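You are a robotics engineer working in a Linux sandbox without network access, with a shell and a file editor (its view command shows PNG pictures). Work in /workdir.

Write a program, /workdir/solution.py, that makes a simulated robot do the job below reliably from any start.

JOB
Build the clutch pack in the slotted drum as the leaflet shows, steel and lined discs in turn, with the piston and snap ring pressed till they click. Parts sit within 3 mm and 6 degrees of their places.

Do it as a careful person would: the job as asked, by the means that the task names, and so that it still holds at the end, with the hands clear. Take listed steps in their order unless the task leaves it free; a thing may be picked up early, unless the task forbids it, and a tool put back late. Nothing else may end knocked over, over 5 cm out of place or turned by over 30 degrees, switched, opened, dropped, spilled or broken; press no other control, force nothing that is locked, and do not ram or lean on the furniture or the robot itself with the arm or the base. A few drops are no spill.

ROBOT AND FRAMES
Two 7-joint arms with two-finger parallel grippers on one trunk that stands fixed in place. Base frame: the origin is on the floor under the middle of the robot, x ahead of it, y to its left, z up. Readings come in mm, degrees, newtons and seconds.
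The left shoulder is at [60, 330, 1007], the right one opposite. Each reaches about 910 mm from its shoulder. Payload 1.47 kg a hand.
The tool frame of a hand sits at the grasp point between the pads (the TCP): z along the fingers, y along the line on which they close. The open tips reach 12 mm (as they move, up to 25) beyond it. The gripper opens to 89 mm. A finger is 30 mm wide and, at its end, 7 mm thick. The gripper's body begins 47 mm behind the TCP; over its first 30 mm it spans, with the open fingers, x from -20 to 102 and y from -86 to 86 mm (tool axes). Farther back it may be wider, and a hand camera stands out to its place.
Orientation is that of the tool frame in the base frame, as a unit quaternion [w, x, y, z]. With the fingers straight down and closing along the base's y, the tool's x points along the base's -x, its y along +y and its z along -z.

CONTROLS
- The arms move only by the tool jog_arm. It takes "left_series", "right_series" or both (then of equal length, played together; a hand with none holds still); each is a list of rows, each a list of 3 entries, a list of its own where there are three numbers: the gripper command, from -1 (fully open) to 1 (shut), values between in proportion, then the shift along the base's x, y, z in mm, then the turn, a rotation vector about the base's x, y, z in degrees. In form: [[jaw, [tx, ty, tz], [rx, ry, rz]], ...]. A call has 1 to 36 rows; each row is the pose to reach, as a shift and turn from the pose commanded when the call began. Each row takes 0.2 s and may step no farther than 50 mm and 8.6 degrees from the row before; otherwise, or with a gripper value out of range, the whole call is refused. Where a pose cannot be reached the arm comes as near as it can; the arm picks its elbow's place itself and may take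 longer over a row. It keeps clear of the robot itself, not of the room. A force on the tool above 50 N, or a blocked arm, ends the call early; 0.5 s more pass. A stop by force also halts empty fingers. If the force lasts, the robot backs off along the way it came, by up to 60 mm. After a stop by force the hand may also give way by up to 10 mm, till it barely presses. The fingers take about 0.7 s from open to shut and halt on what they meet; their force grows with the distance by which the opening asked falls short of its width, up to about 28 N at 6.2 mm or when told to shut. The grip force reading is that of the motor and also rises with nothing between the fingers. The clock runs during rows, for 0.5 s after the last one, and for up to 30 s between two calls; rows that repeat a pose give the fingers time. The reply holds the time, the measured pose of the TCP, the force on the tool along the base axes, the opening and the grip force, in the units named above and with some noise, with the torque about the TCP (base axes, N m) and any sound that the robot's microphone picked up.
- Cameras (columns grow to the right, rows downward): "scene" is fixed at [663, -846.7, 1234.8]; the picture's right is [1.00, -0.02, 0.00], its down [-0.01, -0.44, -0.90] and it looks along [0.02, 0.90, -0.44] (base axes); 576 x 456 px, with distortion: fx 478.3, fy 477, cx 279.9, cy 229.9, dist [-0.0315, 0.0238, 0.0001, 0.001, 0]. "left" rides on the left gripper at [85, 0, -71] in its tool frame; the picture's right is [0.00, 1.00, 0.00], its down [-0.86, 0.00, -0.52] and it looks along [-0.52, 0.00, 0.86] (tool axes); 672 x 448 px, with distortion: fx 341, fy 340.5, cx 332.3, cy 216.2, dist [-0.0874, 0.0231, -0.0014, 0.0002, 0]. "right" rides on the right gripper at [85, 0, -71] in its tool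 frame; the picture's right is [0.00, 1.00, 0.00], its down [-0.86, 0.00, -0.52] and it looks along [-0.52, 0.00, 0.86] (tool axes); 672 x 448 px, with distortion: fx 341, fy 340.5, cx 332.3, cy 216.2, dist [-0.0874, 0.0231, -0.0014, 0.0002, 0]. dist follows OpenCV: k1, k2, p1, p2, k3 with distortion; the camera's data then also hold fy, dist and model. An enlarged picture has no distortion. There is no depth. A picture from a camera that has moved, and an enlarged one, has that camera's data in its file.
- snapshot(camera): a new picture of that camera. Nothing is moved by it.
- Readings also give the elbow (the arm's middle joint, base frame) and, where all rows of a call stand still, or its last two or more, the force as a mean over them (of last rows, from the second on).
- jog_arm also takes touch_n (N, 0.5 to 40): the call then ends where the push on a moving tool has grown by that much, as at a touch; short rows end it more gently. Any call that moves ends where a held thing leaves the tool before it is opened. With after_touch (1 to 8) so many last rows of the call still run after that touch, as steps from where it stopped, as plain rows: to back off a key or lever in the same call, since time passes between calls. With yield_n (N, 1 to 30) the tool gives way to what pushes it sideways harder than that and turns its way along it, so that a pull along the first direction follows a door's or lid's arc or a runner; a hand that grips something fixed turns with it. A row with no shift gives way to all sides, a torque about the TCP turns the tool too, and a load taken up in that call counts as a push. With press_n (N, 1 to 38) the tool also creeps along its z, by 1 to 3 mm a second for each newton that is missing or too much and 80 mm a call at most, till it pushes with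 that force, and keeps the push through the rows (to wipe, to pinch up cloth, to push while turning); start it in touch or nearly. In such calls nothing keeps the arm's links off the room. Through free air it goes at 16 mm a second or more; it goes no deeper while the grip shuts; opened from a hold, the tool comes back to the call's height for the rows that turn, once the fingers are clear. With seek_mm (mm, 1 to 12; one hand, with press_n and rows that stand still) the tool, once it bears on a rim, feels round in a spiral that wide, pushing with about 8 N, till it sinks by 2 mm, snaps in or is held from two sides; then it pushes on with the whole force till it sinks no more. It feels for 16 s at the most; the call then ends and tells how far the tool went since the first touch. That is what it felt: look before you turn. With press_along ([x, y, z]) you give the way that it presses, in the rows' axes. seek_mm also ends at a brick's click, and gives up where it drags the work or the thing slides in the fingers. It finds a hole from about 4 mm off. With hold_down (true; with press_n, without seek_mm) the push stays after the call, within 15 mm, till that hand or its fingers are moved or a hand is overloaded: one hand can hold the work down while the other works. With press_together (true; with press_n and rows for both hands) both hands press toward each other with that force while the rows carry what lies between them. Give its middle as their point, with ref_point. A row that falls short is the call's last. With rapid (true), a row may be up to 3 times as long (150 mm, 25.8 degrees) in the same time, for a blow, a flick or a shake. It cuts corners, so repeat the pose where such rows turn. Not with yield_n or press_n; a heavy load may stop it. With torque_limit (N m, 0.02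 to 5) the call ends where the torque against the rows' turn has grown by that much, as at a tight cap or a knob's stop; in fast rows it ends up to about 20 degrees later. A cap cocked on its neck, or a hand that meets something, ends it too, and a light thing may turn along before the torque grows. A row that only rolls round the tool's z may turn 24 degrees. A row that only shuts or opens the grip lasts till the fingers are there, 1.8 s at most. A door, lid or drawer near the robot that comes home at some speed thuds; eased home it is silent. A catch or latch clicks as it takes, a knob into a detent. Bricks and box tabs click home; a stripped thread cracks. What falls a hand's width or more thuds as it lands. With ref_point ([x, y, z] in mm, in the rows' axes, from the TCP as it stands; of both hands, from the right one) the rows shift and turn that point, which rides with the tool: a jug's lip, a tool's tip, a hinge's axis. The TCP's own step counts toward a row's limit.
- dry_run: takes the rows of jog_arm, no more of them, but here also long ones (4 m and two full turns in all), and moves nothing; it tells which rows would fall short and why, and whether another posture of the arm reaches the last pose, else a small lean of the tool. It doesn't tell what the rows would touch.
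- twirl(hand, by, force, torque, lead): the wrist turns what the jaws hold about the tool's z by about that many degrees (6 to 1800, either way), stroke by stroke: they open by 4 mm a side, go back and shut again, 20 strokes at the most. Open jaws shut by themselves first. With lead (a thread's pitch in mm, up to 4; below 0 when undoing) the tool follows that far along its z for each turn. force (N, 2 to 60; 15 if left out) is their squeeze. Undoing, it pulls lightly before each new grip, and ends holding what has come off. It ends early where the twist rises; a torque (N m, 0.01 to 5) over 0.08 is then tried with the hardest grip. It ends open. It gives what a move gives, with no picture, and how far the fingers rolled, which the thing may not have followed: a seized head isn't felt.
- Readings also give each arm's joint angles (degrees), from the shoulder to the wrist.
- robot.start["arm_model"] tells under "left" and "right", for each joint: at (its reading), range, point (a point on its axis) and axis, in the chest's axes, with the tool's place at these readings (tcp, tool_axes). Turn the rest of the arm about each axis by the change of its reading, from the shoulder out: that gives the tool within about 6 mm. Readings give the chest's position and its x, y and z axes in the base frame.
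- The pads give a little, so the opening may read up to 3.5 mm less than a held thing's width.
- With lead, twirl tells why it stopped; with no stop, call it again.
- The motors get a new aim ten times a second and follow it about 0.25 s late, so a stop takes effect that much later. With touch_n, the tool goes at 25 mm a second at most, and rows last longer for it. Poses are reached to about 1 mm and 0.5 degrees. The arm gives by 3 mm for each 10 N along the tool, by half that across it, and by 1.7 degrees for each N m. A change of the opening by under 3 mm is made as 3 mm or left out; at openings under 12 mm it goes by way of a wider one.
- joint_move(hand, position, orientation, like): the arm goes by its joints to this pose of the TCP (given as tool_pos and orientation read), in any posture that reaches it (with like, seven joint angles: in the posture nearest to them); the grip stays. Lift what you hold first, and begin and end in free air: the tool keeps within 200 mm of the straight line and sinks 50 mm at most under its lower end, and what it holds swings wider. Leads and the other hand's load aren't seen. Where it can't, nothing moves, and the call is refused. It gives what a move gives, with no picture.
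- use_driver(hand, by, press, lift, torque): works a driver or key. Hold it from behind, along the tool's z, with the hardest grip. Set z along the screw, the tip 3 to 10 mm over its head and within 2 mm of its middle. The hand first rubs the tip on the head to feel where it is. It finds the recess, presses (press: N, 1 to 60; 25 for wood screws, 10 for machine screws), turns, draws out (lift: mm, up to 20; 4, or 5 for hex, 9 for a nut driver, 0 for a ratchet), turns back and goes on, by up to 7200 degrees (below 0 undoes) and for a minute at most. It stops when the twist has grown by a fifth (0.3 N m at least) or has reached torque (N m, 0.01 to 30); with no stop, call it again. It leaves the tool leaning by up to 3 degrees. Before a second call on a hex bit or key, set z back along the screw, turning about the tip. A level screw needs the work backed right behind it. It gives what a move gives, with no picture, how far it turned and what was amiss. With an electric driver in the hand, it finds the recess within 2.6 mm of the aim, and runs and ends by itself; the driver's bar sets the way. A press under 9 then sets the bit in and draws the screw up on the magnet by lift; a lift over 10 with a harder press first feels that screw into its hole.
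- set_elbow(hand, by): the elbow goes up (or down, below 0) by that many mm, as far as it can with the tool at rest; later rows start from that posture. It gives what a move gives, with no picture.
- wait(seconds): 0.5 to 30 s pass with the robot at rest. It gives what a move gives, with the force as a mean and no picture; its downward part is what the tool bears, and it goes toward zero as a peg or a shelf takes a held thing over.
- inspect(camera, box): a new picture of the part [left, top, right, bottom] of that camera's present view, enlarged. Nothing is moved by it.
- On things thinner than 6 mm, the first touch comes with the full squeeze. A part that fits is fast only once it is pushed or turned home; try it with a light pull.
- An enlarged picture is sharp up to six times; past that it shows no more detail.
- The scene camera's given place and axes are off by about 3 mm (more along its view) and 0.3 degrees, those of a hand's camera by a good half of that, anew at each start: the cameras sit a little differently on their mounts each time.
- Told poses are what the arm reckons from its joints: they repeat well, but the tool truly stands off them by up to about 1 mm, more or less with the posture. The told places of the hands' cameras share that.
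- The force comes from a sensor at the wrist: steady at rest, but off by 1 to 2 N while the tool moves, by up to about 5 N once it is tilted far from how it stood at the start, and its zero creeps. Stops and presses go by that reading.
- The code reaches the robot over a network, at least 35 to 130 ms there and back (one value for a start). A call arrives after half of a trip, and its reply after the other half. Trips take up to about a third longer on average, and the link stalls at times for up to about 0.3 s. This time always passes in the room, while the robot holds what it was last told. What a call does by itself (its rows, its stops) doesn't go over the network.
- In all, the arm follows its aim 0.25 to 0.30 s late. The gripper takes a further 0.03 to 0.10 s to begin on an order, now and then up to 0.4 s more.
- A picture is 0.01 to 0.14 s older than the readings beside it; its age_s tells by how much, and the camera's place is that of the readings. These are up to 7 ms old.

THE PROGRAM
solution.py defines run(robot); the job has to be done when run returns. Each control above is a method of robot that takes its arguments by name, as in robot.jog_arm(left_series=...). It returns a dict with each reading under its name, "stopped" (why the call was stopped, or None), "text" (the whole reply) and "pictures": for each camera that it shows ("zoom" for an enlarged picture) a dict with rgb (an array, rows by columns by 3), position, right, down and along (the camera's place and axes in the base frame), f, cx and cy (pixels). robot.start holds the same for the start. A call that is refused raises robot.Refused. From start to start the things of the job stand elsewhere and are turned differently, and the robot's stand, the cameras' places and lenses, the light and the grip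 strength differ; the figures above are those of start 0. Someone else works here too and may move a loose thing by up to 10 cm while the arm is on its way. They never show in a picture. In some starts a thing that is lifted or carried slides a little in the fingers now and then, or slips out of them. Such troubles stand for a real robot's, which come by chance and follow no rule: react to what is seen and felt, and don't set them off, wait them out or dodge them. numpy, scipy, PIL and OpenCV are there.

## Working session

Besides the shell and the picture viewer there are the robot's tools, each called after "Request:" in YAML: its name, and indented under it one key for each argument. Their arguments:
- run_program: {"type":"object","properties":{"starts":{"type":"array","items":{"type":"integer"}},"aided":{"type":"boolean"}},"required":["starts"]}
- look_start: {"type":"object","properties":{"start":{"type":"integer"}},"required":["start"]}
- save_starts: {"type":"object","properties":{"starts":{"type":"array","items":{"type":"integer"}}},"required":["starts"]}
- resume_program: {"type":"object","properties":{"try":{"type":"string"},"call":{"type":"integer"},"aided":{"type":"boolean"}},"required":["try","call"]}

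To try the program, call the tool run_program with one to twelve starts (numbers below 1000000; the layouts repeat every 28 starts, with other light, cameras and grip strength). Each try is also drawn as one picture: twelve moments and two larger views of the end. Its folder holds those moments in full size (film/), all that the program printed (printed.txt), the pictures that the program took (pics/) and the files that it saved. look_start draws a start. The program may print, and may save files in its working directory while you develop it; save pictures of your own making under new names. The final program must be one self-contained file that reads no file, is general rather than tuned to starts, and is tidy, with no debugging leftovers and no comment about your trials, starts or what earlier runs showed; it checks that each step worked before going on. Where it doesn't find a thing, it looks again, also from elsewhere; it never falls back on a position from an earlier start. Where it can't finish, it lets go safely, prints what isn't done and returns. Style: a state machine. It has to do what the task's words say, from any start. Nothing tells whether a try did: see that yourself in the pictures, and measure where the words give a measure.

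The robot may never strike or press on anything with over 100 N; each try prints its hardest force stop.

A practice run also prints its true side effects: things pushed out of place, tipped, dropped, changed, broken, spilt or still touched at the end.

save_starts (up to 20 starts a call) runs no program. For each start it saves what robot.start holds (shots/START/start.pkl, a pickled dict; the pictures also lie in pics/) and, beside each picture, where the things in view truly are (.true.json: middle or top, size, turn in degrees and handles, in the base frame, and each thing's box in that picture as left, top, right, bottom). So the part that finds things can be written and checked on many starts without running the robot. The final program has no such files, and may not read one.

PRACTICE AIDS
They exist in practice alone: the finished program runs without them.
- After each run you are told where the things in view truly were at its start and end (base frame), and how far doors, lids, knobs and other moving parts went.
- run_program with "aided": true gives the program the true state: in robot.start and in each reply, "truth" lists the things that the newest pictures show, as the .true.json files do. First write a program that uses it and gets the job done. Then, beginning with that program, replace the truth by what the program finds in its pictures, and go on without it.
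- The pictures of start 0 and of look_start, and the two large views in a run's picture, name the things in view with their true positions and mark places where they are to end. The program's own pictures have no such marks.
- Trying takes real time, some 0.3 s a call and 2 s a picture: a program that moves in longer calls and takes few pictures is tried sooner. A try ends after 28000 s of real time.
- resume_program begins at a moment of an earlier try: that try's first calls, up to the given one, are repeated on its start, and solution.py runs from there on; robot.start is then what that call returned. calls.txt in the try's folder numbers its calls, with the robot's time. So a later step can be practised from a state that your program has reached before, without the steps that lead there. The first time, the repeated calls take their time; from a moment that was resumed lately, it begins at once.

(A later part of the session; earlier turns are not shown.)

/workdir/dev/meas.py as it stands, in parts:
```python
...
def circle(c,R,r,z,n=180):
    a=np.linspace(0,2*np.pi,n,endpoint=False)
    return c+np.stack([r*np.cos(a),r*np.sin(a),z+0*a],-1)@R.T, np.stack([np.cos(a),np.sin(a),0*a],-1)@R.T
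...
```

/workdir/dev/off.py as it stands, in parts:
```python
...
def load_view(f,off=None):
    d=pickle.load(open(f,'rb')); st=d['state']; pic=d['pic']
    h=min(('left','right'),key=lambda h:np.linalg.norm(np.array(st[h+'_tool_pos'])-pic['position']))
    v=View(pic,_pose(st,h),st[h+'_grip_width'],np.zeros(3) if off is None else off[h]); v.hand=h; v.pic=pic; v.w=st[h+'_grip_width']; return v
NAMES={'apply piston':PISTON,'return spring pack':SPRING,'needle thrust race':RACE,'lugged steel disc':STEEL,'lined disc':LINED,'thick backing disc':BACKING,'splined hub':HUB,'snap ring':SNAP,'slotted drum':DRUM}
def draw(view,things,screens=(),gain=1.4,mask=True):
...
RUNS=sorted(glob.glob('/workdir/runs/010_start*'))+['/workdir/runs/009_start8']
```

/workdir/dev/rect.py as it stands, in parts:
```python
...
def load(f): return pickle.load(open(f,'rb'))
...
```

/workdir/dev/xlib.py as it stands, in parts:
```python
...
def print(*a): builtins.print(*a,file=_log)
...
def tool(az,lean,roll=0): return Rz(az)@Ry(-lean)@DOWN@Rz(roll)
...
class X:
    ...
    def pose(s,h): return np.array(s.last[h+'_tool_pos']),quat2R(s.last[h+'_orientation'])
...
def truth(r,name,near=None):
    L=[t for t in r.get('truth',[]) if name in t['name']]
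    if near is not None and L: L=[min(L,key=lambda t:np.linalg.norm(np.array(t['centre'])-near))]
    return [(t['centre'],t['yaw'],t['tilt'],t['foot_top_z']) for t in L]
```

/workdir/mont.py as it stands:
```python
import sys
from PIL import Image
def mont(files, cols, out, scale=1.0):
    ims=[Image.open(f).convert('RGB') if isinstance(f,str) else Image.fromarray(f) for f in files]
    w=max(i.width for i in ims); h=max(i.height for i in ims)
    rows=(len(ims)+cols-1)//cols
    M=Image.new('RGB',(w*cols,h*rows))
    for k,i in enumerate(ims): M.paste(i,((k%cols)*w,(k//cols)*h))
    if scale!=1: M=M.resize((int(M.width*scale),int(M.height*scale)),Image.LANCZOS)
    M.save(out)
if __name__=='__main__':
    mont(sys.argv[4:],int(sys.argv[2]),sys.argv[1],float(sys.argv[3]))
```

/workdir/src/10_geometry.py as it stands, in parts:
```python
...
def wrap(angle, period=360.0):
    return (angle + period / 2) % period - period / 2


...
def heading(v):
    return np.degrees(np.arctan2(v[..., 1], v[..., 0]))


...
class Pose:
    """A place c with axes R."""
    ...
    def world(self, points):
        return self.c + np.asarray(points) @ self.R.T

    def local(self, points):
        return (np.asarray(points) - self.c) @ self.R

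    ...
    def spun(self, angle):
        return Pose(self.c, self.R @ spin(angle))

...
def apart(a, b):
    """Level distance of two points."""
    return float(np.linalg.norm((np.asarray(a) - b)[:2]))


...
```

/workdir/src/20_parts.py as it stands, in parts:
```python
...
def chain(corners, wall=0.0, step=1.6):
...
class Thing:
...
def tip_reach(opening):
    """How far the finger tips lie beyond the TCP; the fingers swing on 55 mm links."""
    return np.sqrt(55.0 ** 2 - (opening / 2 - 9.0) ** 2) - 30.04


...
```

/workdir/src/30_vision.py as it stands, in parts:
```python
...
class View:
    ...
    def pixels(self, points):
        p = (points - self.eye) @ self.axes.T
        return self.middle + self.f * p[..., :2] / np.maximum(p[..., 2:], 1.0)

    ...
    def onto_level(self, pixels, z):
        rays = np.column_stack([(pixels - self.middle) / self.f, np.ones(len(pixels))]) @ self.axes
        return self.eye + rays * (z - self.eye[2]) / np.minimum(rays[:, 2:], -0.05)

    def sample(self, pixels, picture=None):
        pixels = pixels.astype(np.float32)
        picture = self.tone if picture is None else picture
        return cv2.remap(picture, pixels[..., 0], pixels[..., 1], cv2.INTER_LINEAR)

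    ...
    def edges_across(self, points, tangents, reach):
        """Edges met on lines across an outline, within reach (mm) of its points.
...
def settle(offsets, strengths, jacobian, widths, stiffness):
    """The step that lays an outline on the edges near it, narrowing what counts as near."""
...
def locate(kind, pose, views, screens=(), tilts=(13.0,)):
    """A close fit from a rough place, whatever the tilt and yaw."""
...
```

View /workdir/tmp/fing.png

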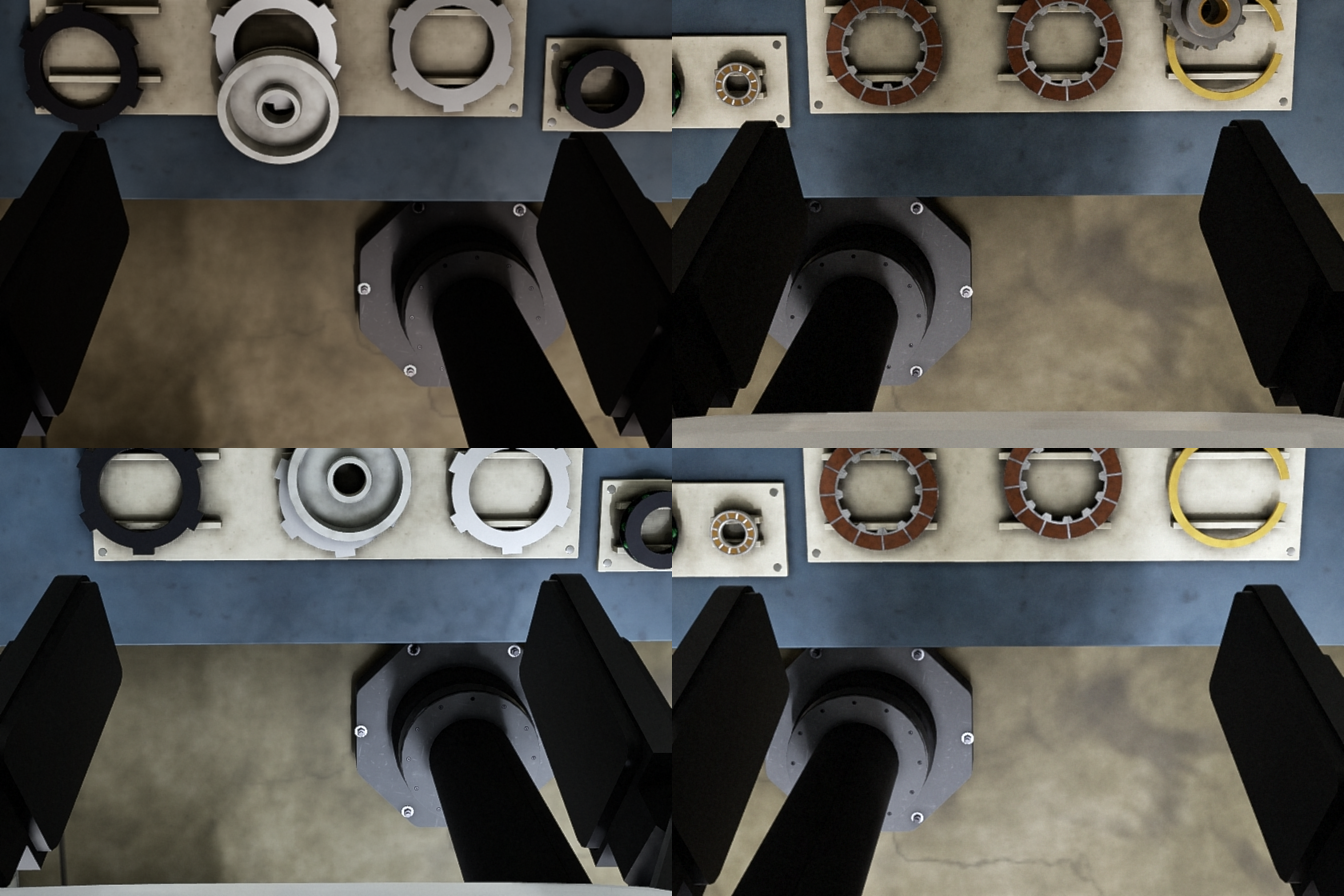

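```bash
cd /workdir && cat > dev/t2.py <<'EOF'
exec(open('/workdir/dev/off.py').read())
def finger_outline(opening):
    tip, y = tip_reach(opening), opening / 2
    one = np.vstack([chain([(12, y, tip), (-12, y, tip)], step=1),
                     chain([(-PAD_HALF, y, tip - 4), (-PAD_HALF, y, tip - 30)], step=1),
                     chain([(PAD_HALF, y + 5, tip), (PAD_HALF, y + 2, tip)], step=.5),
                     chain([(PAD_HALF, y + 7, tip-3), (PAD_HALF, y + 7, tip-14)], step=1),
                     ])
    return np.vstack([one, one * [1, -1, 1, 1, -1, 1, 1, 1]])
v=load_view('runs/010_start5/fing_left.pkl')
rows=finger_outline(v.w)
ims=[]
for f in ['runs/010_start5/fing_left.pkl','runs/010_start9/fing_right.pkl']:
    v=load_view(f)
    im=np.clip(255*(v.rgb/255.)**(1/2.2),0,255).astype(np.uint8)
    im=cv2.resize(im,None,fx=3,fy=3,interpolation=cv2.INTER_CUBIC)
    for u,w in v.pixels(v.tool.world(rows[:,:3])): cv2.circle(im,(int(u*3+1),int(w*3+1)),2,(0,255,0),-1)
    ims+= [im[330:900,0:500],im[330:900,-500:]]
mont(ims,4,'tmp/a.png',.75)
EOF
python3 dev/t2.py
```

```text
(no output)
```

View /workdir/tmp/a.png

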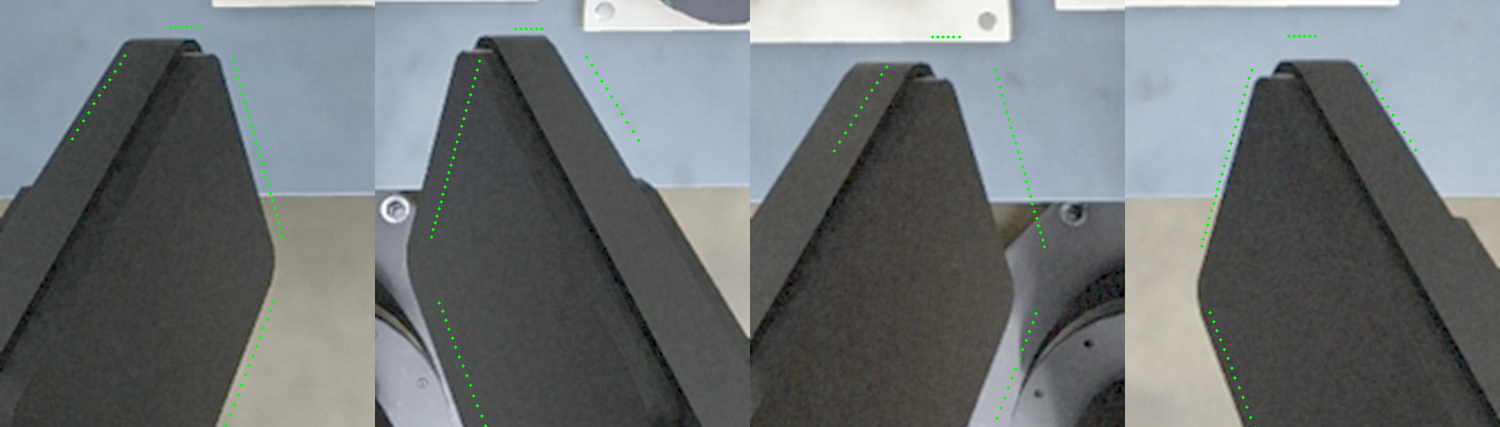

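```bash
cd /workdir && cat > dev/t2.py <<'EOF'
exec(open('/workdir/dev/off.py').read())
G=dict(end=0.5,far=0.5,top=0.6,out=0.0,yin=0.0)
def finger_outline(opening):
    tip, y = tip_reach(opening), opening / 2+G['yin']
    P=[chain([(11, y, tip-G['end']), (-11, y, tip-G['end'])], step=1),
       chain([(-PAD_HALF+G['far'], y, tip - 5), (-PAD_HALF+G['far'], y, tip - 28)], step=1),
       chain([(PAD_HALF-G['top'], y + 6.5, tip-G['top']), (PAD_HALF-G['top'], y + 3, tip-G['top'])], step=.3),
       chain([(PAD_HALF, y + 7+G['out'], tip-4), (PAD_HALF, y + 7+G['out'], tip-16)], step=1)]
    lab=np.concatenate([[k]*len(p) for k,p in enumerate(P)]); one=np.vstack(P)
    return np.vstack([one, one * [1, -1, 1, 1, -1, 1, 1, 1]]),np.r_[lab,lab+4]
def calib(v):
    rows,lab=finger_outline(v.w)
    pts,tan=v.tool.world(rows[:,:3]),rows[:,3:6]@v.tool.R.T
    lum=v.tone.mean(2); dark=np.median(lum[v.free==0])
    tone=v.tone; v.tone=np.minimum(lum,dark+0.7)[...,None].repeat(3,2)
    shift=np.zeros(3)
    for width in (3,2,1.2,.6,.3,.2):
        o,s,sw=v.edges_across(pts+shift,tan,2.5*width+.3)
        shift+=settle(o,s,sw,width*np.linspace(1,.7,4),np.full(3,.05))
    o,s,sw=v.edges_across(pts+shift,tan,1.0)
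    b=np.argmax(s,1); r=o[np.arange(len(o)),b]; q=s.max(1)
    v.tone=tone
    return -shift@v.tool.R,[np.median(r[lab==k]) for k in range(8)],q.mean()
if __name__=='__main__':
    O={};RR=[]
    for r in RUNS:
        for h in('left','right'):
            v=load_view(r+f'/fing_{h}.pkl'); off,res,q=calib(v); O[r,h]=off; RR.append(res)
            print(r[-7:],h[0],v.w,off,np.array(res),round(q,2))
    print(np.mean(list(O.values()),0),np.std(list(O.values()),0),np.median(RR,0))
    pickle.dump(O,open('tmp/offs.pkl','wb'))
EOF
python3 dev/t2.py
```

```text
_start1 l 88.8 [-0.01  0.91  1.15] [ 0.09 -0.07  0.12  0.02  0.03  0.02  0.14 -0.06] 0.99
_start1 r 88.8 [-2.08 -0.2   1.52] [ 0.02  0.05 -0.12 -0.09 -0.03 -0.04 -0.06  0.03] 0.98
start10 l 88.8 [-1.29 -1.11  1.4 ] [ 0.03  0.01 -0.01 -0.06 -0.01  0.    0.03 -0.02] 0.98
start10 r 88.8 [0.12 0.16 0.36] [ 0.07 -0.01 -0.   -0.1   0.03 -0.05  0.04 -0.02] 0.98
start11 l 88.8 [-1.71  1.15  1.46] [ 0.06  0.07  0.03 -0.15 -0.   -0.04  0.07  0.02] 0.98
start11 r 88.8 [ 0.66  1.66 -0.79] [ 0.15 -0.1   0.18 -0.06  0.13 -0.04  0.24 -0.11] 0.98
start12 l 88.8 [ 0.14 -0.34  6.69] [-0.3  -0.04 -0.17  0.01 -0.85  0.05  0.06 -0.16] 0.82
start12 r 88.8 [-0.4  -1.54  2.15] [ 0.09 -0.04  0.12 -0.07  0.09 -0.07  0.21 -0.03] 0.97
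start13 l 88.9 [-1.78  1.16  2.87] [ 0.06 -0.06  0.18  0.02  0.01  0.01  0.2  -0.08] 0.99
start13 r 88.9 [ 1.61  0.13 -1.71] [-0.08 -0.02 -0.18  0.13 -0.13  0.26 -0.31 -0.09] 0.98
_start2 l 88.7 [-1.48 -1.79  6.69] [ 0.27 -0.11 -0.17  0.18 -0.23  0.12 -0.11 -0.17] 0.77
_start2 r 88.7 [ 1.69  0.18 -0.  ] [ 0.11 -0.01  0.25  0.01 -0.34  0.04 -0.19 -0.13] 0.72
_start3 l 88.8 [0.79 2.3  2.15] [ 0.04 -0.07  0.09  0.03  0.03  0.05  0.08 -0.14] 0.98
_start3 r 88.8 [-3.77  0.18  3.3 ] [ 0.05 -0.22  0.14  0.14  0.03  0.11  0.18 -0.24] 0.98
_start4 l 89.0 [-2.54  0.28  3.29] [ 0.01 -0.07  0.02  0.07 -0.02  0.12  0.04 -0.14] 0.98
_start4 r 89.0 [ 1.3   0.62 -0.14] [-0.01 -0.08 -0.03  0.1  -0.04  0.15  0.01 -0.13] 0.99
_start5 l 88.8 [ 1.21  1.58 -1.17] [-0.1   0.04 -0.19  0.08 -0.12  0.19 -0.15 -0.03] 0.99
_start5 r 88.8 [-1.05 -0.74 -0.13] [-0.   -0.13 -0.05  0.15 -0.03  0.15 -0.04 -0.2 ] 0.98
_start6 l 88.8 [-0.91 -0.38  3.79] [ 0.36 -0.08  0.51  0.32 -0.14  0.01 -0.4  -0.47] 0.76
_start6 r 88.8 [ 1.1  -0.26 -1.07] [-0.12  0.04 -0.37  0.09 -0.12  0.18 -0.2  -0.09] 0.97
_start7 l 88.8 [-1.23  1.36 -0.55] [-0.01 -0.02  0.02  0.04 -0.02  0.06  0.04 -0.07] 0.99
_start7 r 88.8 [ 1.02  1.21 -3.49] [-0.   -0.01 -0.13 -0.   -0.06  0.07 -0.05 -0.05] 0.97
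_start9 l 88.7 [ 0.93 -0.36  0.92] [ 0.03 -0.02  0.07 -0.    0.01  0.03  0.08 -0.07] 0.99
_start9 r 88.7 [-1.5   1.67  3.93] [-0.01  0.   -0.11  0.01 -0.04  0.06 -0.11 -0.06] 0.98
_start8 l 88.8 [ 0.22 -0.28  0.74] [-0.   -0.05 -0.01  0.1   0.02  0.05 -0.02 -0.13] 0.98
_start8 r 88.8 [-2.02 -1.21  0.55] [ 0.03 -0.1   0.02  0.07  0.02  0.05  0.03 -0.16] 0.97
[-0.42  0.24  1.3 ] [1.43 1.05 2.34] [ 0.03 -0.04  0.01  0.03 -0.02  0.05  0.03 -0.09]
```

```bash
cd /workdir && python3 mont.py tmp/fing.png 2 .8 runs/010_start12/fing_left.png runs/010_start2/fing_left.png runs/010_start2/fing_right.png runs/010_start6/fing_left.png
```

```text
(no output)
```

View /workdir/tmp/fing.png

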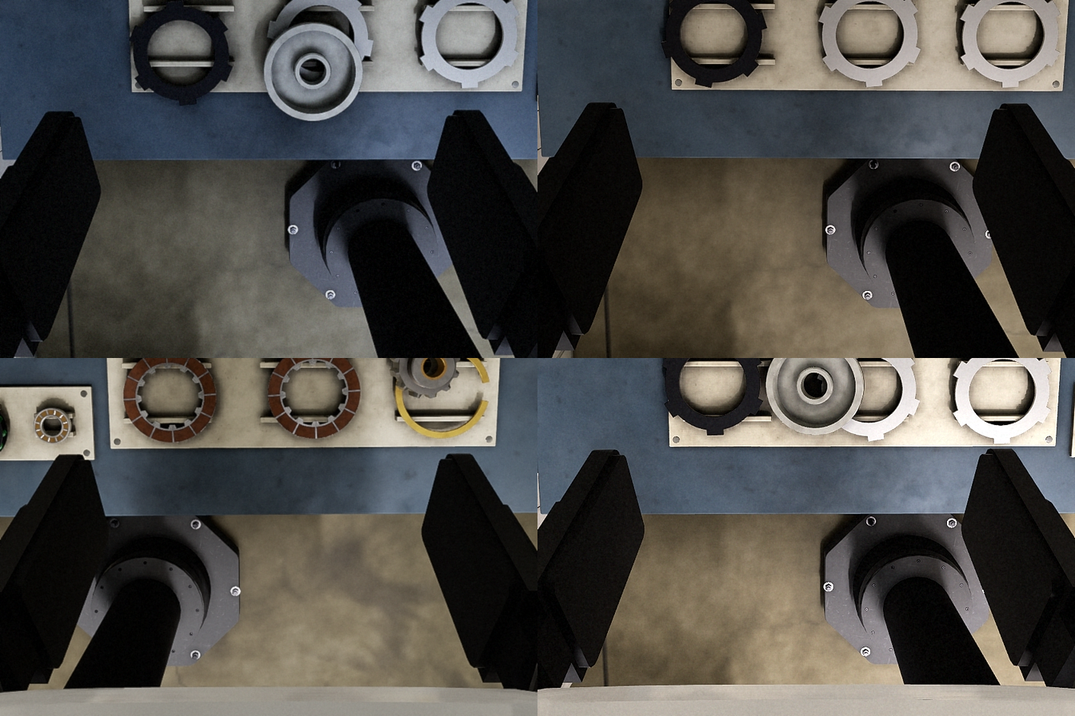

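```bash
cd /workdir && cat > dev/t2b.py <<'EOF'
__name__='x'
exec(open('/workdir/dev/t2.py').read())
ims=[]
for f in ['runs/010_start12/fing_left.pkl','runs/010_start2/fing_right.pkl']:
    v=load_view(f); off,res,q=calib(v); rows,lab=finger_outline(v.w); print(off,q, v.pic.get('age_s'))
    v.eye=v.eye+v.tool.R@off
    im=np.clip(255*(v.rgb/255.)**(1/2.2),0,255).astype(np.uint8)
    im=cv2.resize(im,None,fx=3,fy=3,interpolation=cv2.INTER_CUBIC)
    for u,w in v.pixels(v.tool.world(rows[:,:3])): cv2.circle(im,(int(u*3+1),int(w*3+1)),2,(0,255,0),-1)
    ims+= [im[330:1100,0:500],im[330:1100,-500:]]
mont(ims,4,'tmp/a.png',.75)
EOF
python3 dev/t2b.py
```

```text
[ 0.14 -0.34  6.69] 0.8215785 0.027
[ 1.69  0.18 -0.  ] 0.7163733 0.04
```

View /workdir/tmp/a.png

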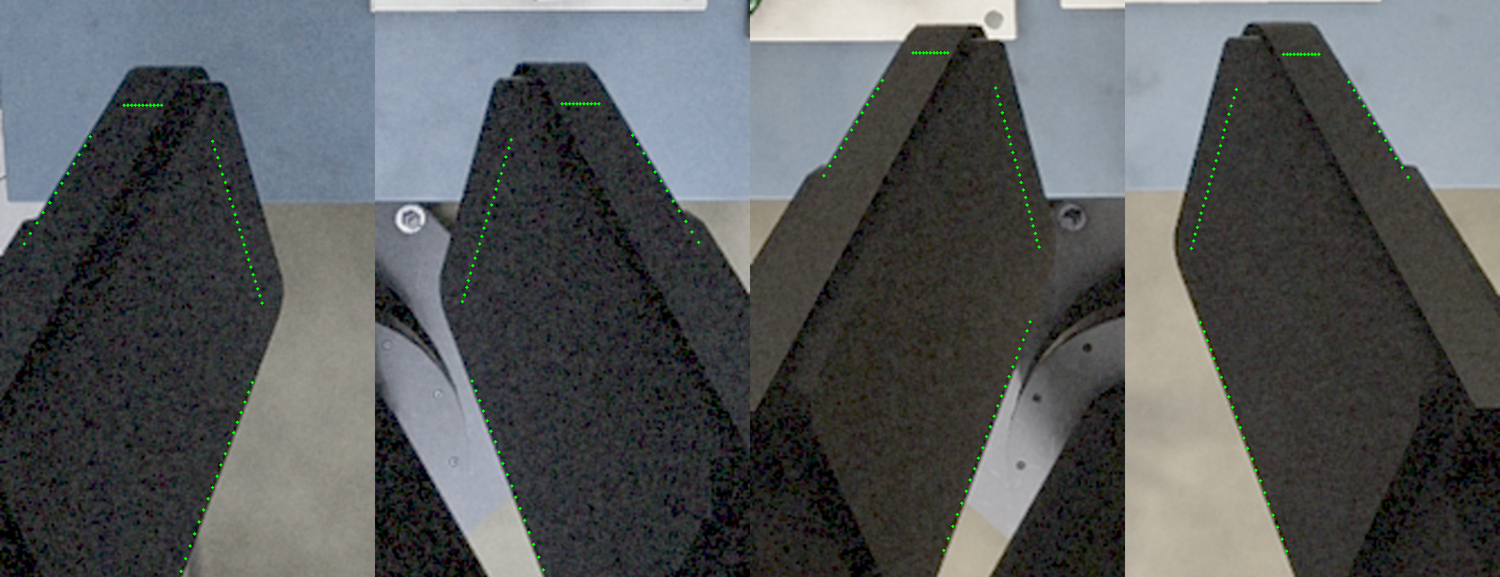

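```bash
cd /workdir && sed -i 's/v.tone=np.minimum(lum,dark+0.7)/v.tone=np.clip(lum,dark+0.35,dark+0.85)/' dev/t2.py && python3 dev/t2.py | cut -c1-100
cat > dev/t1.py <<'EOF'
exec(open('/workdir/dev/off.py').read())
O=pickle.load(open('tmp/offs.pkl','rb'))
res={}; ERR={}
for r in RUNS:
    T=pickle.load(open(r+'/truth.pkl','rb'))
    off={h:O[r,h] for h in('left','right')}
    dy=[t for t in T if 'race' in t['name']][0]['centre'][1]+42; dy=round(dy/50)*50
    for f in sorted(glob.glob(r+'/*_a.pkl')):
        n=os.path.basename(f)[:-6]
        if not os.path.exists(f[:-5]+'b.pkl') or 'leaf' in n: continue
        vs=[load_view(f,off),load_view(f[:-5]+'b.pkl',off)]
        if 'drum' in n: t={'name':'slotted drum','centre':[745,dy,791],'size':[0,0,72],'tilt':0,'yaw':-90}
        else:
            c=vs[0].onto_level(np.array([[336,224.]]),770)[0]
            t=min([t for t in T if n[:-1] in t['name']],key=lambda t:apart(t['centre'],c))
        k=NAMES[t['name']]; t0=time.time()
        th=locate(k,Pose(np.array(t['centre'])+[0,0,t['size'][2]/2]),vs)
        mid=th.pose.world([0,0,-k.height/2])
        res.setdefault(k.name,[]).append((r,n,th.pose.c,th.pose.R))
        e=mid-t['centre']; ERR.setdefault(k.name,[]).append(np.r_[e,e@vs[1].tool.R,th.pose.tilt-t['tilt'],wrap(th.pose.yaw-t['yaw'],k.period or 1),th.score])
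        print(r[-7:],n.ljust(9),vs[0].hand[0],e,f"tilt {th.pose.tilt:.1f}/{t['tilt']} yaw {wrap(th.pose.yaw-t['yaw'],k.period or 1):.1f} sc {th.score:.2f} {time.time()-t0:.1f}s",file=sys.stderr)
for k,e in ERR.items(): e=np.array(e); print(k.ljust(12),'med',np.median(e,0),'\n'+' '*12,'std',e.std(0),'minsc',e[:,-1].min().round(2))
pickle.dump(res,open('/workdir/tmp/fits.pkl','wb'))
EOF
python3 dev/t1.py 2>tmp/t1.txt
```

```text
_start1 l 88.8 [0.   0.9  0.97] [ 0.08 -0.16  0.16  0.11  0.04  0.08  0.17 -0.18] 0.97
_start1 r 88.8 [-2.05 -0.2   1.35] [ 0.01 -0.02 -0.11 -0.   -0.02  0.03 -0.07 -0.05] 0.96
start10 l 88.8 [-1.28 -1.12  1.2 ] [ 0.03 -0.06 -0.    0.02 -0.01  0.09  0.03 -0.15] 0.98
start10 r 88.8 [0.14 0.16 0.19] [ 0.06 -0.08 -0.    0.    0.05  0.02  0.03 -0.11] 0.95
start11 l 88.8 [-1.7   1.13  1.24] [ 0.06 -0.02  0.03 -0.05  0.01  0.04  0.06 -0.12] 0.97
start11 r 88.8 [ 0.68  1.65 -0.95] [ 0.13 -0.17  0.18  0.    0.13  0.02  0.24 -0.2 ] 0.96
start12 l 88.8 [ 0.08 -0.26  1.92] [-0.03 -0.06 -0.04  0.13 -0.04  0.23 -0.05 -0.13] 0.98
start12 r 88.8 [-0.4  -1.53  2.  ] [ 0.1  -0.12  0.14  0.02  0.11 -0.    0.22 -0.09] 0.92
start13 l 88.9 [-1.75  1.15  2.68] [ 0.06 -0.15  0.21  0.11  0.02  0.08  0.2  -0.21] 0.98
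start13 r 88.9 [ 1.54  0.19 -1.82] [-0.04 -0.05 -0.12  0.18 -0.04  0.39 -0.31 -0.05] 0.94
_start2 l 88.7 [-1.48 -1.83  2.32] [ 0.03 -0.21  0.09  0.19  0.    0.15  0.14 -0.25] 0.98
_start2 r 88.7 [ 1.6   0.26 -3.74] [-0.05 -0.03 -0.18  0.1  -0.05  0.2  -0.19 -0.07] 0.92
_start3 l 88.8 [0.83 2.27 1.96] [ 0.05 -0.15  0.11  0.12  0.02  0.1   0.15 -0.27] 0.98
_start3 r 88.8 [-3.7   0.12  3.13] [ 0.02 -0.31  0.06  0.19 -0.04  0.09  0.16 -0.42] 0.94
_start4 l 89.0 [-2.53  0.28  3.1 ] [ 0.02 -0.14  0.01  0.16 -0.02  0.2   0.04 -0.24] 0.98
_start4 r 89.0 [ 1.31  0.62 -0.32] [ 0.01 -0.16 -0.02  0.19 -0.04  0.22  0.02 -0.21] 0.98
_start5 l 88.8 [ 1.13  1.62 -1.33] [-0.06 -0.01 -0.15  0.15 -0.05  0.37 -0.19 -0.04] 0.98
_start5 r 88.8 [-1.03 -0.74 -0.29] [ 0.01 -0.18 -0.05  0.22 -0.02  0.22 -0.02 -0.28] 0.95
_start6 l 88.8 [-1.24 -0.12 -3.06] [-0.02 -0.05 -0.09  0.35  0.01  0.41 -0.15 -0.1 ] 0.98
_start6 r 88.8 [ 0.93 -0.21 -1.29] [-0.03 -0.03 -0.17  0.1  -0.07  0.38 -0.39  0.  ] 0.93
_start7 l 88.8 [-1.22  1.35 -0.75] [ 0.01 -0.11  0.06  0.14 -0.01  0.16  0.07 -0.19] 0.98
_start7 r 88.8 [ 1.04  1.21 -3.64] [-0.01 -0.06 -0.11  0.07 -0.05  0.16 -0.07 -0.16] 0.96
_start9 l 88.7 [ 0.94 -0.36  0.73] [ 0.03 -0.09  0.1   0.08  0.02  0.11  0.09 -0.19] 0.98
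_start9 r 88.7 [-1.49  1.68  3.77] [-0.02 -0.06 -0.11  0.09 -0.05  0.14 -0.11 -0.14] 0.96
_start8 l 88.8 [ 0.24 -0.31  0.48] [ 0.02 -0.14  0.01  0.16 -0.01  0.11 -0.15 -0.25] 0.92
_start8 r 88.8 [-2.01 -1.2   0.43] [ 0.02 -0.17  0.03  0.16  0.04  0.12  0.02 -0.21] 0.92
[-0.44  0.26  0.4 ] [1.41 1.04 2.01] [ 0.02 -0.1   0.    0.12 -0.01  0.13  0.03 -0.17]
backing disc med [-0.15  0.24 -1.06 -0.41 -0.26  1.06  0.39  0.02  0.72] 
             std [0.51 0.6  0.67 0.63 0.6  0.55 0.47 0.32 0.04] minsc 0.64
drum         med [-0.13  0.04 -1.19 -0.54 -0.33  1.05  0.    0.03  0.61] 
             std [0.58 0.57 0.73 0.56 0.6  0.72 0.   0.58 0.05] minsc 0.44
hub          med [-0.12  0.73 -0.06 -0.17 -0.49  0.04  0.53 11.43  0.51] 
             std [ 0.68  0.56  1.01  0.84  0.58  0.89  0.83 10.7   0.03] minsc 0.45
lined disc   med [-0.5   0.44 -1.5  -0.79 -0.46  1.34  0.25  0.17  0.86] 
             std [0.55 0.59 0.77 0.56 0.61 0.75 0.4  0.34 0.08] minsc 0.62
piston       med [-0.56  0.34 -1.17 -0.79 -0.1   1.    0.27  0.06  0.61] 
             std [0.5  0.61 0.61 0.59 0.6  0.52 1.04 0.23 0.04] minsc 0.54
thrust race  med [ -0.49  -0.01  -1.3   -0.8   -0.28   1.23   1.7  -14.68   0.81] 
             std [ 0.45  0.48  0.96  0.61  0.39  0.91  0.78 14.78  0.02] minsc 0.75
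snap ring    med [-0.04  0.43 -0.37 -0.15 -0.41  0.34  0.82 -0.1   0.7 ] 
             std [0.48 0.75 0.49 0.53 0.75 0.43 1.19 2.54 0.05] minsc 0.63
spring pack  med [-0.25  0.26 -1.22 -0.67 -0.22  1.1   1.43 -0.    0.73] 
             std [0.66 0.45 0.56 0.6  0.56 0.53 1.01 0.17 0.05] minsc 0.62
steel disc   med [-0.24  0.15 -1.54 -0.71 -0.14  1.41  0.68  0.07  0.65] 
             std [0.55 0.57 0.54 0.57 0.62 0.45 0.48 0.3  0.06] minsc 0.48
```

```bash
cd /workdir && sed -i "s/^G=.*/G=dict(end=0.6,far=0.7,top=0.7,out=-0.6,yin=0.35)/" dev/t2.py && python3 dev/t2.py | tail -1; python3 dev/t1.py 2>tmp/t1.txt | grep med
cat > dev/t3.py <<'EOF'
exec(open('/workdir/dev/off.py').read())
O=pickle.load(open('tmp/offs.pkl','rb')); F=pickle.load(open('tmp/fits.pkl','rb'))
k=[k for k in NAMES.values() if sys.argv[1] in k.name][0]
ims=[]
for i in map(int,sys.argv[2:]):
    r,n,c,R=F[k.name][i]; off={h:O[r,h] for h in('left','right')}
    for s in 'ab':
        v=load_view(f'{r}/{n}_{s}.pkl',off); ims.append(draw(v,[Thing(k,Pose(c,R))],gain=1.7))
mont(ims,2,'tmp/a.png',1)
EOF
python3 dev/t3.py hub 0 3
```

```text
[ 0.49  0.26 -0.51] [1.37 1.05 2.03] [ 0.12 -0.13 -0.25  0.95 -0.09  0.14  0.22 -1.  ]
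backing disc med [ 0.49  0.28 -0.09  0.48 -0.27  0.21  0.37  0.03  0.75] 
drum         med [ 0.16 -0.   -0.16  0.14 -0.31  0.27  0.    0.08  0.62] 
hub          med [ 0.23  0.65  0.68  0.41 -0.53 -0.55  0.61 11.72  0.51] 
lined disc   med [ 0.09  0.54 -0.64  0.06 -0.44  0.6   0.22  0.17  0.87] 
piston       med [ 0.22  0.13 -0.29  0.2  -0.08  0.29  0.61 -0.    0.6 ] 
thrust race  med [ -0.04   0.25  -0.57  -0.08  -0.22   0.53   1.44 -14.71   0.81] 
snap ring    med [ 0.47  0.26  0.56  0.65 -0.31 -0.49  0.69 -0.14  0.7 ] 
spring pack  med [ 0.27 -0.03 -0.28  0.3  -0.21  0.38  1.76 -0.02  0.75] 
steel disc   med [ 0.26 -0.08 -0.54  0.08 -0.09  0.66  0.77  0.06  0.68] 
```

View /workdir/tmp/a.png

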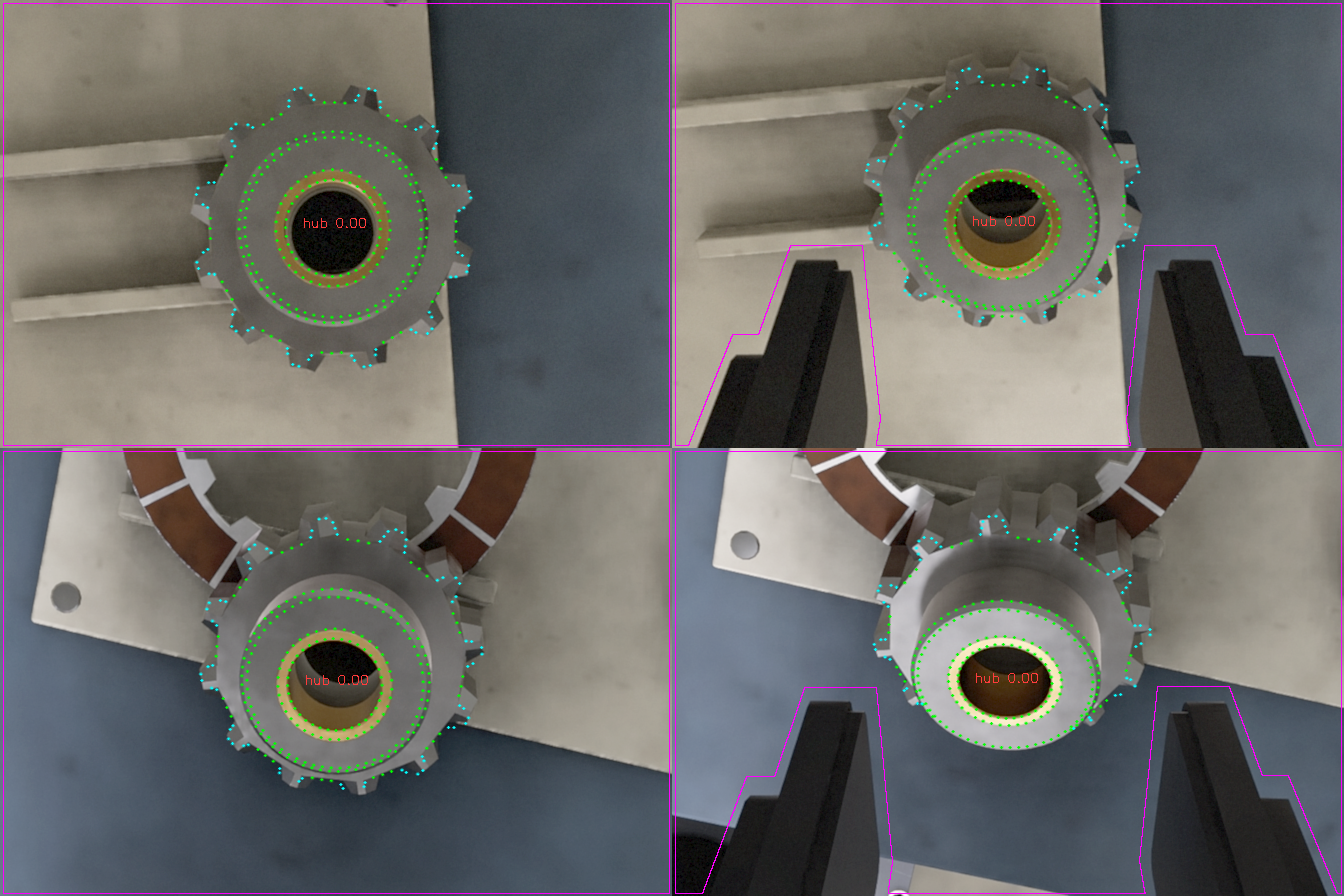

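```bash
cd /workdir && sed -i "s/^G=.*/G=dict(end=0.7,far=0.6,top=0.55,out=0.4,yin=0.4)/" dev/t2.py && python3 dev/t2.py | tail -1; python3 dev/t1.py 2>tmp/t1.txt | grep med
cat > dev/t4.py <<'EOF'
exec(open('/workdir/dev/off.py').read())
O=pickle.load(open('tmp/offs.pkl','rb')); F=pickle.load(open('tmp/fits.pkl','rb'))
def rect(v,pose,z,x0,x1,y0,y1,s=20,gain=1.5):
    X,Y=np.meshgrid(np.arange(x0,x1,1/s),np.arange(y1,y0,-1/s)); P=pose.world(np.stack([X,Y,X*0+z],-1))
    im=v.sample(v.pixels(P),v.rgb); return im
def grid(im,x0,x1,y0,y1,s=20,g=2):
    im=im.copy()
    for x in range(int(np.ceil(x0/g)*g),int(x1),g): im[::4,int((x-x0)*s)]=(255,0,0) if x%10==0 else (0,255,255)
    for y in range(int(np.ceil(y0/g)*g)+g,int(y1),g): im[int((y1-y)*s),::4]=(255,0,0) if y%10==0 else (0,255,255)
    return im
def views(kind,i):
    r,n,c,R=F[kind.name][i]; off={h:O[r,h] for h in('left','right')}
    return [load_view(f'{r}/{n}_{s}.pkl',off) for s in 'ab'],Pose(c,R),r
if __name__=='__main__':
    ims=[]
    for i in (0,1,2,4):
        vs,p,r=views(HUB,i)
        T=pickle.load(open(r+'/truth.pkl','rb')); t=[t for t in T if 'hub' in t['name']][0]
        p=p.spun(wrap(t['yaw']+15-p.yaw,30)); print(p.tilt, t['size'])
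        e=p.local(vs[0].eye); a=round(heading(e)/30)*30
        for k,v in((0,vs[0]),(180,vs[0]),(0,vs[1])):
            im=rect(v,p.spun(a+k),-13,16,36,-10,10).astype(float); im=np.clip((im-im.min())/(np.percentile(im,99)-im.min()),0,1)**.8*255
            ims.append(grid(im.astype(np.uint8),16,36,-10,10))
    mont(ims,6,'tmp/a.png',.65)
EOF
python3 dev/t4.py
```

```text
[ 0.56  0.26 -0.58] [1.45 1.05 2.03] [ 0.04 -0.1  -0.03  0.06 -0.03  0.15  0.07 -0.12]
backing disc med [ 0.46  0.25 -0.04  0.46 -0.25  0.16  0.39  0.03  0.74] 
drum         med [ 0.23 -0.01 -0.13  0.13 -0.33  0.17  0.    0.08  0.62] 
hub          med [ 0.33  0.63  0.67  0.53 -0.5  -0.55  0.58 11.71  0.52] 
lined disc   med [ 0.09  0.56 -0.47  0.07 -0.47  0.51  0.22  0.17  0.87] 
piston       med [ 0.    0.12 -0.23 -0.01 -0.07  0.27  0.63 -0.01  0.6 ] 
thrust race  med [  0.03   0.26  -0.36  -0.1   -0.27   0.49   1.45 -14.68   0.81] 
snap ring    med [ 0.52  0.31  0.68  0.72 -0.42 -0.54  0.7  -0.15  0.7 ] 
spring pack  med [ 0.23 -0.05 -0.22  0.2  -0.21  0.3   1.68 -0.1   0.75] 
steel disc   med [ 0.28 -0.05 -0.44  0.16 -0.16  0.59  0.77  0.05  0.68] 
0.13351820738934228 [59.0, 59.0, 33.0]
0.9962758121065661 [59.0, 59.0, 33.0]
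0.23163545663062693 [59.0, 59.0, 33.0]
1.6227578798232796 [59.0, 59.0, 33.0]
```

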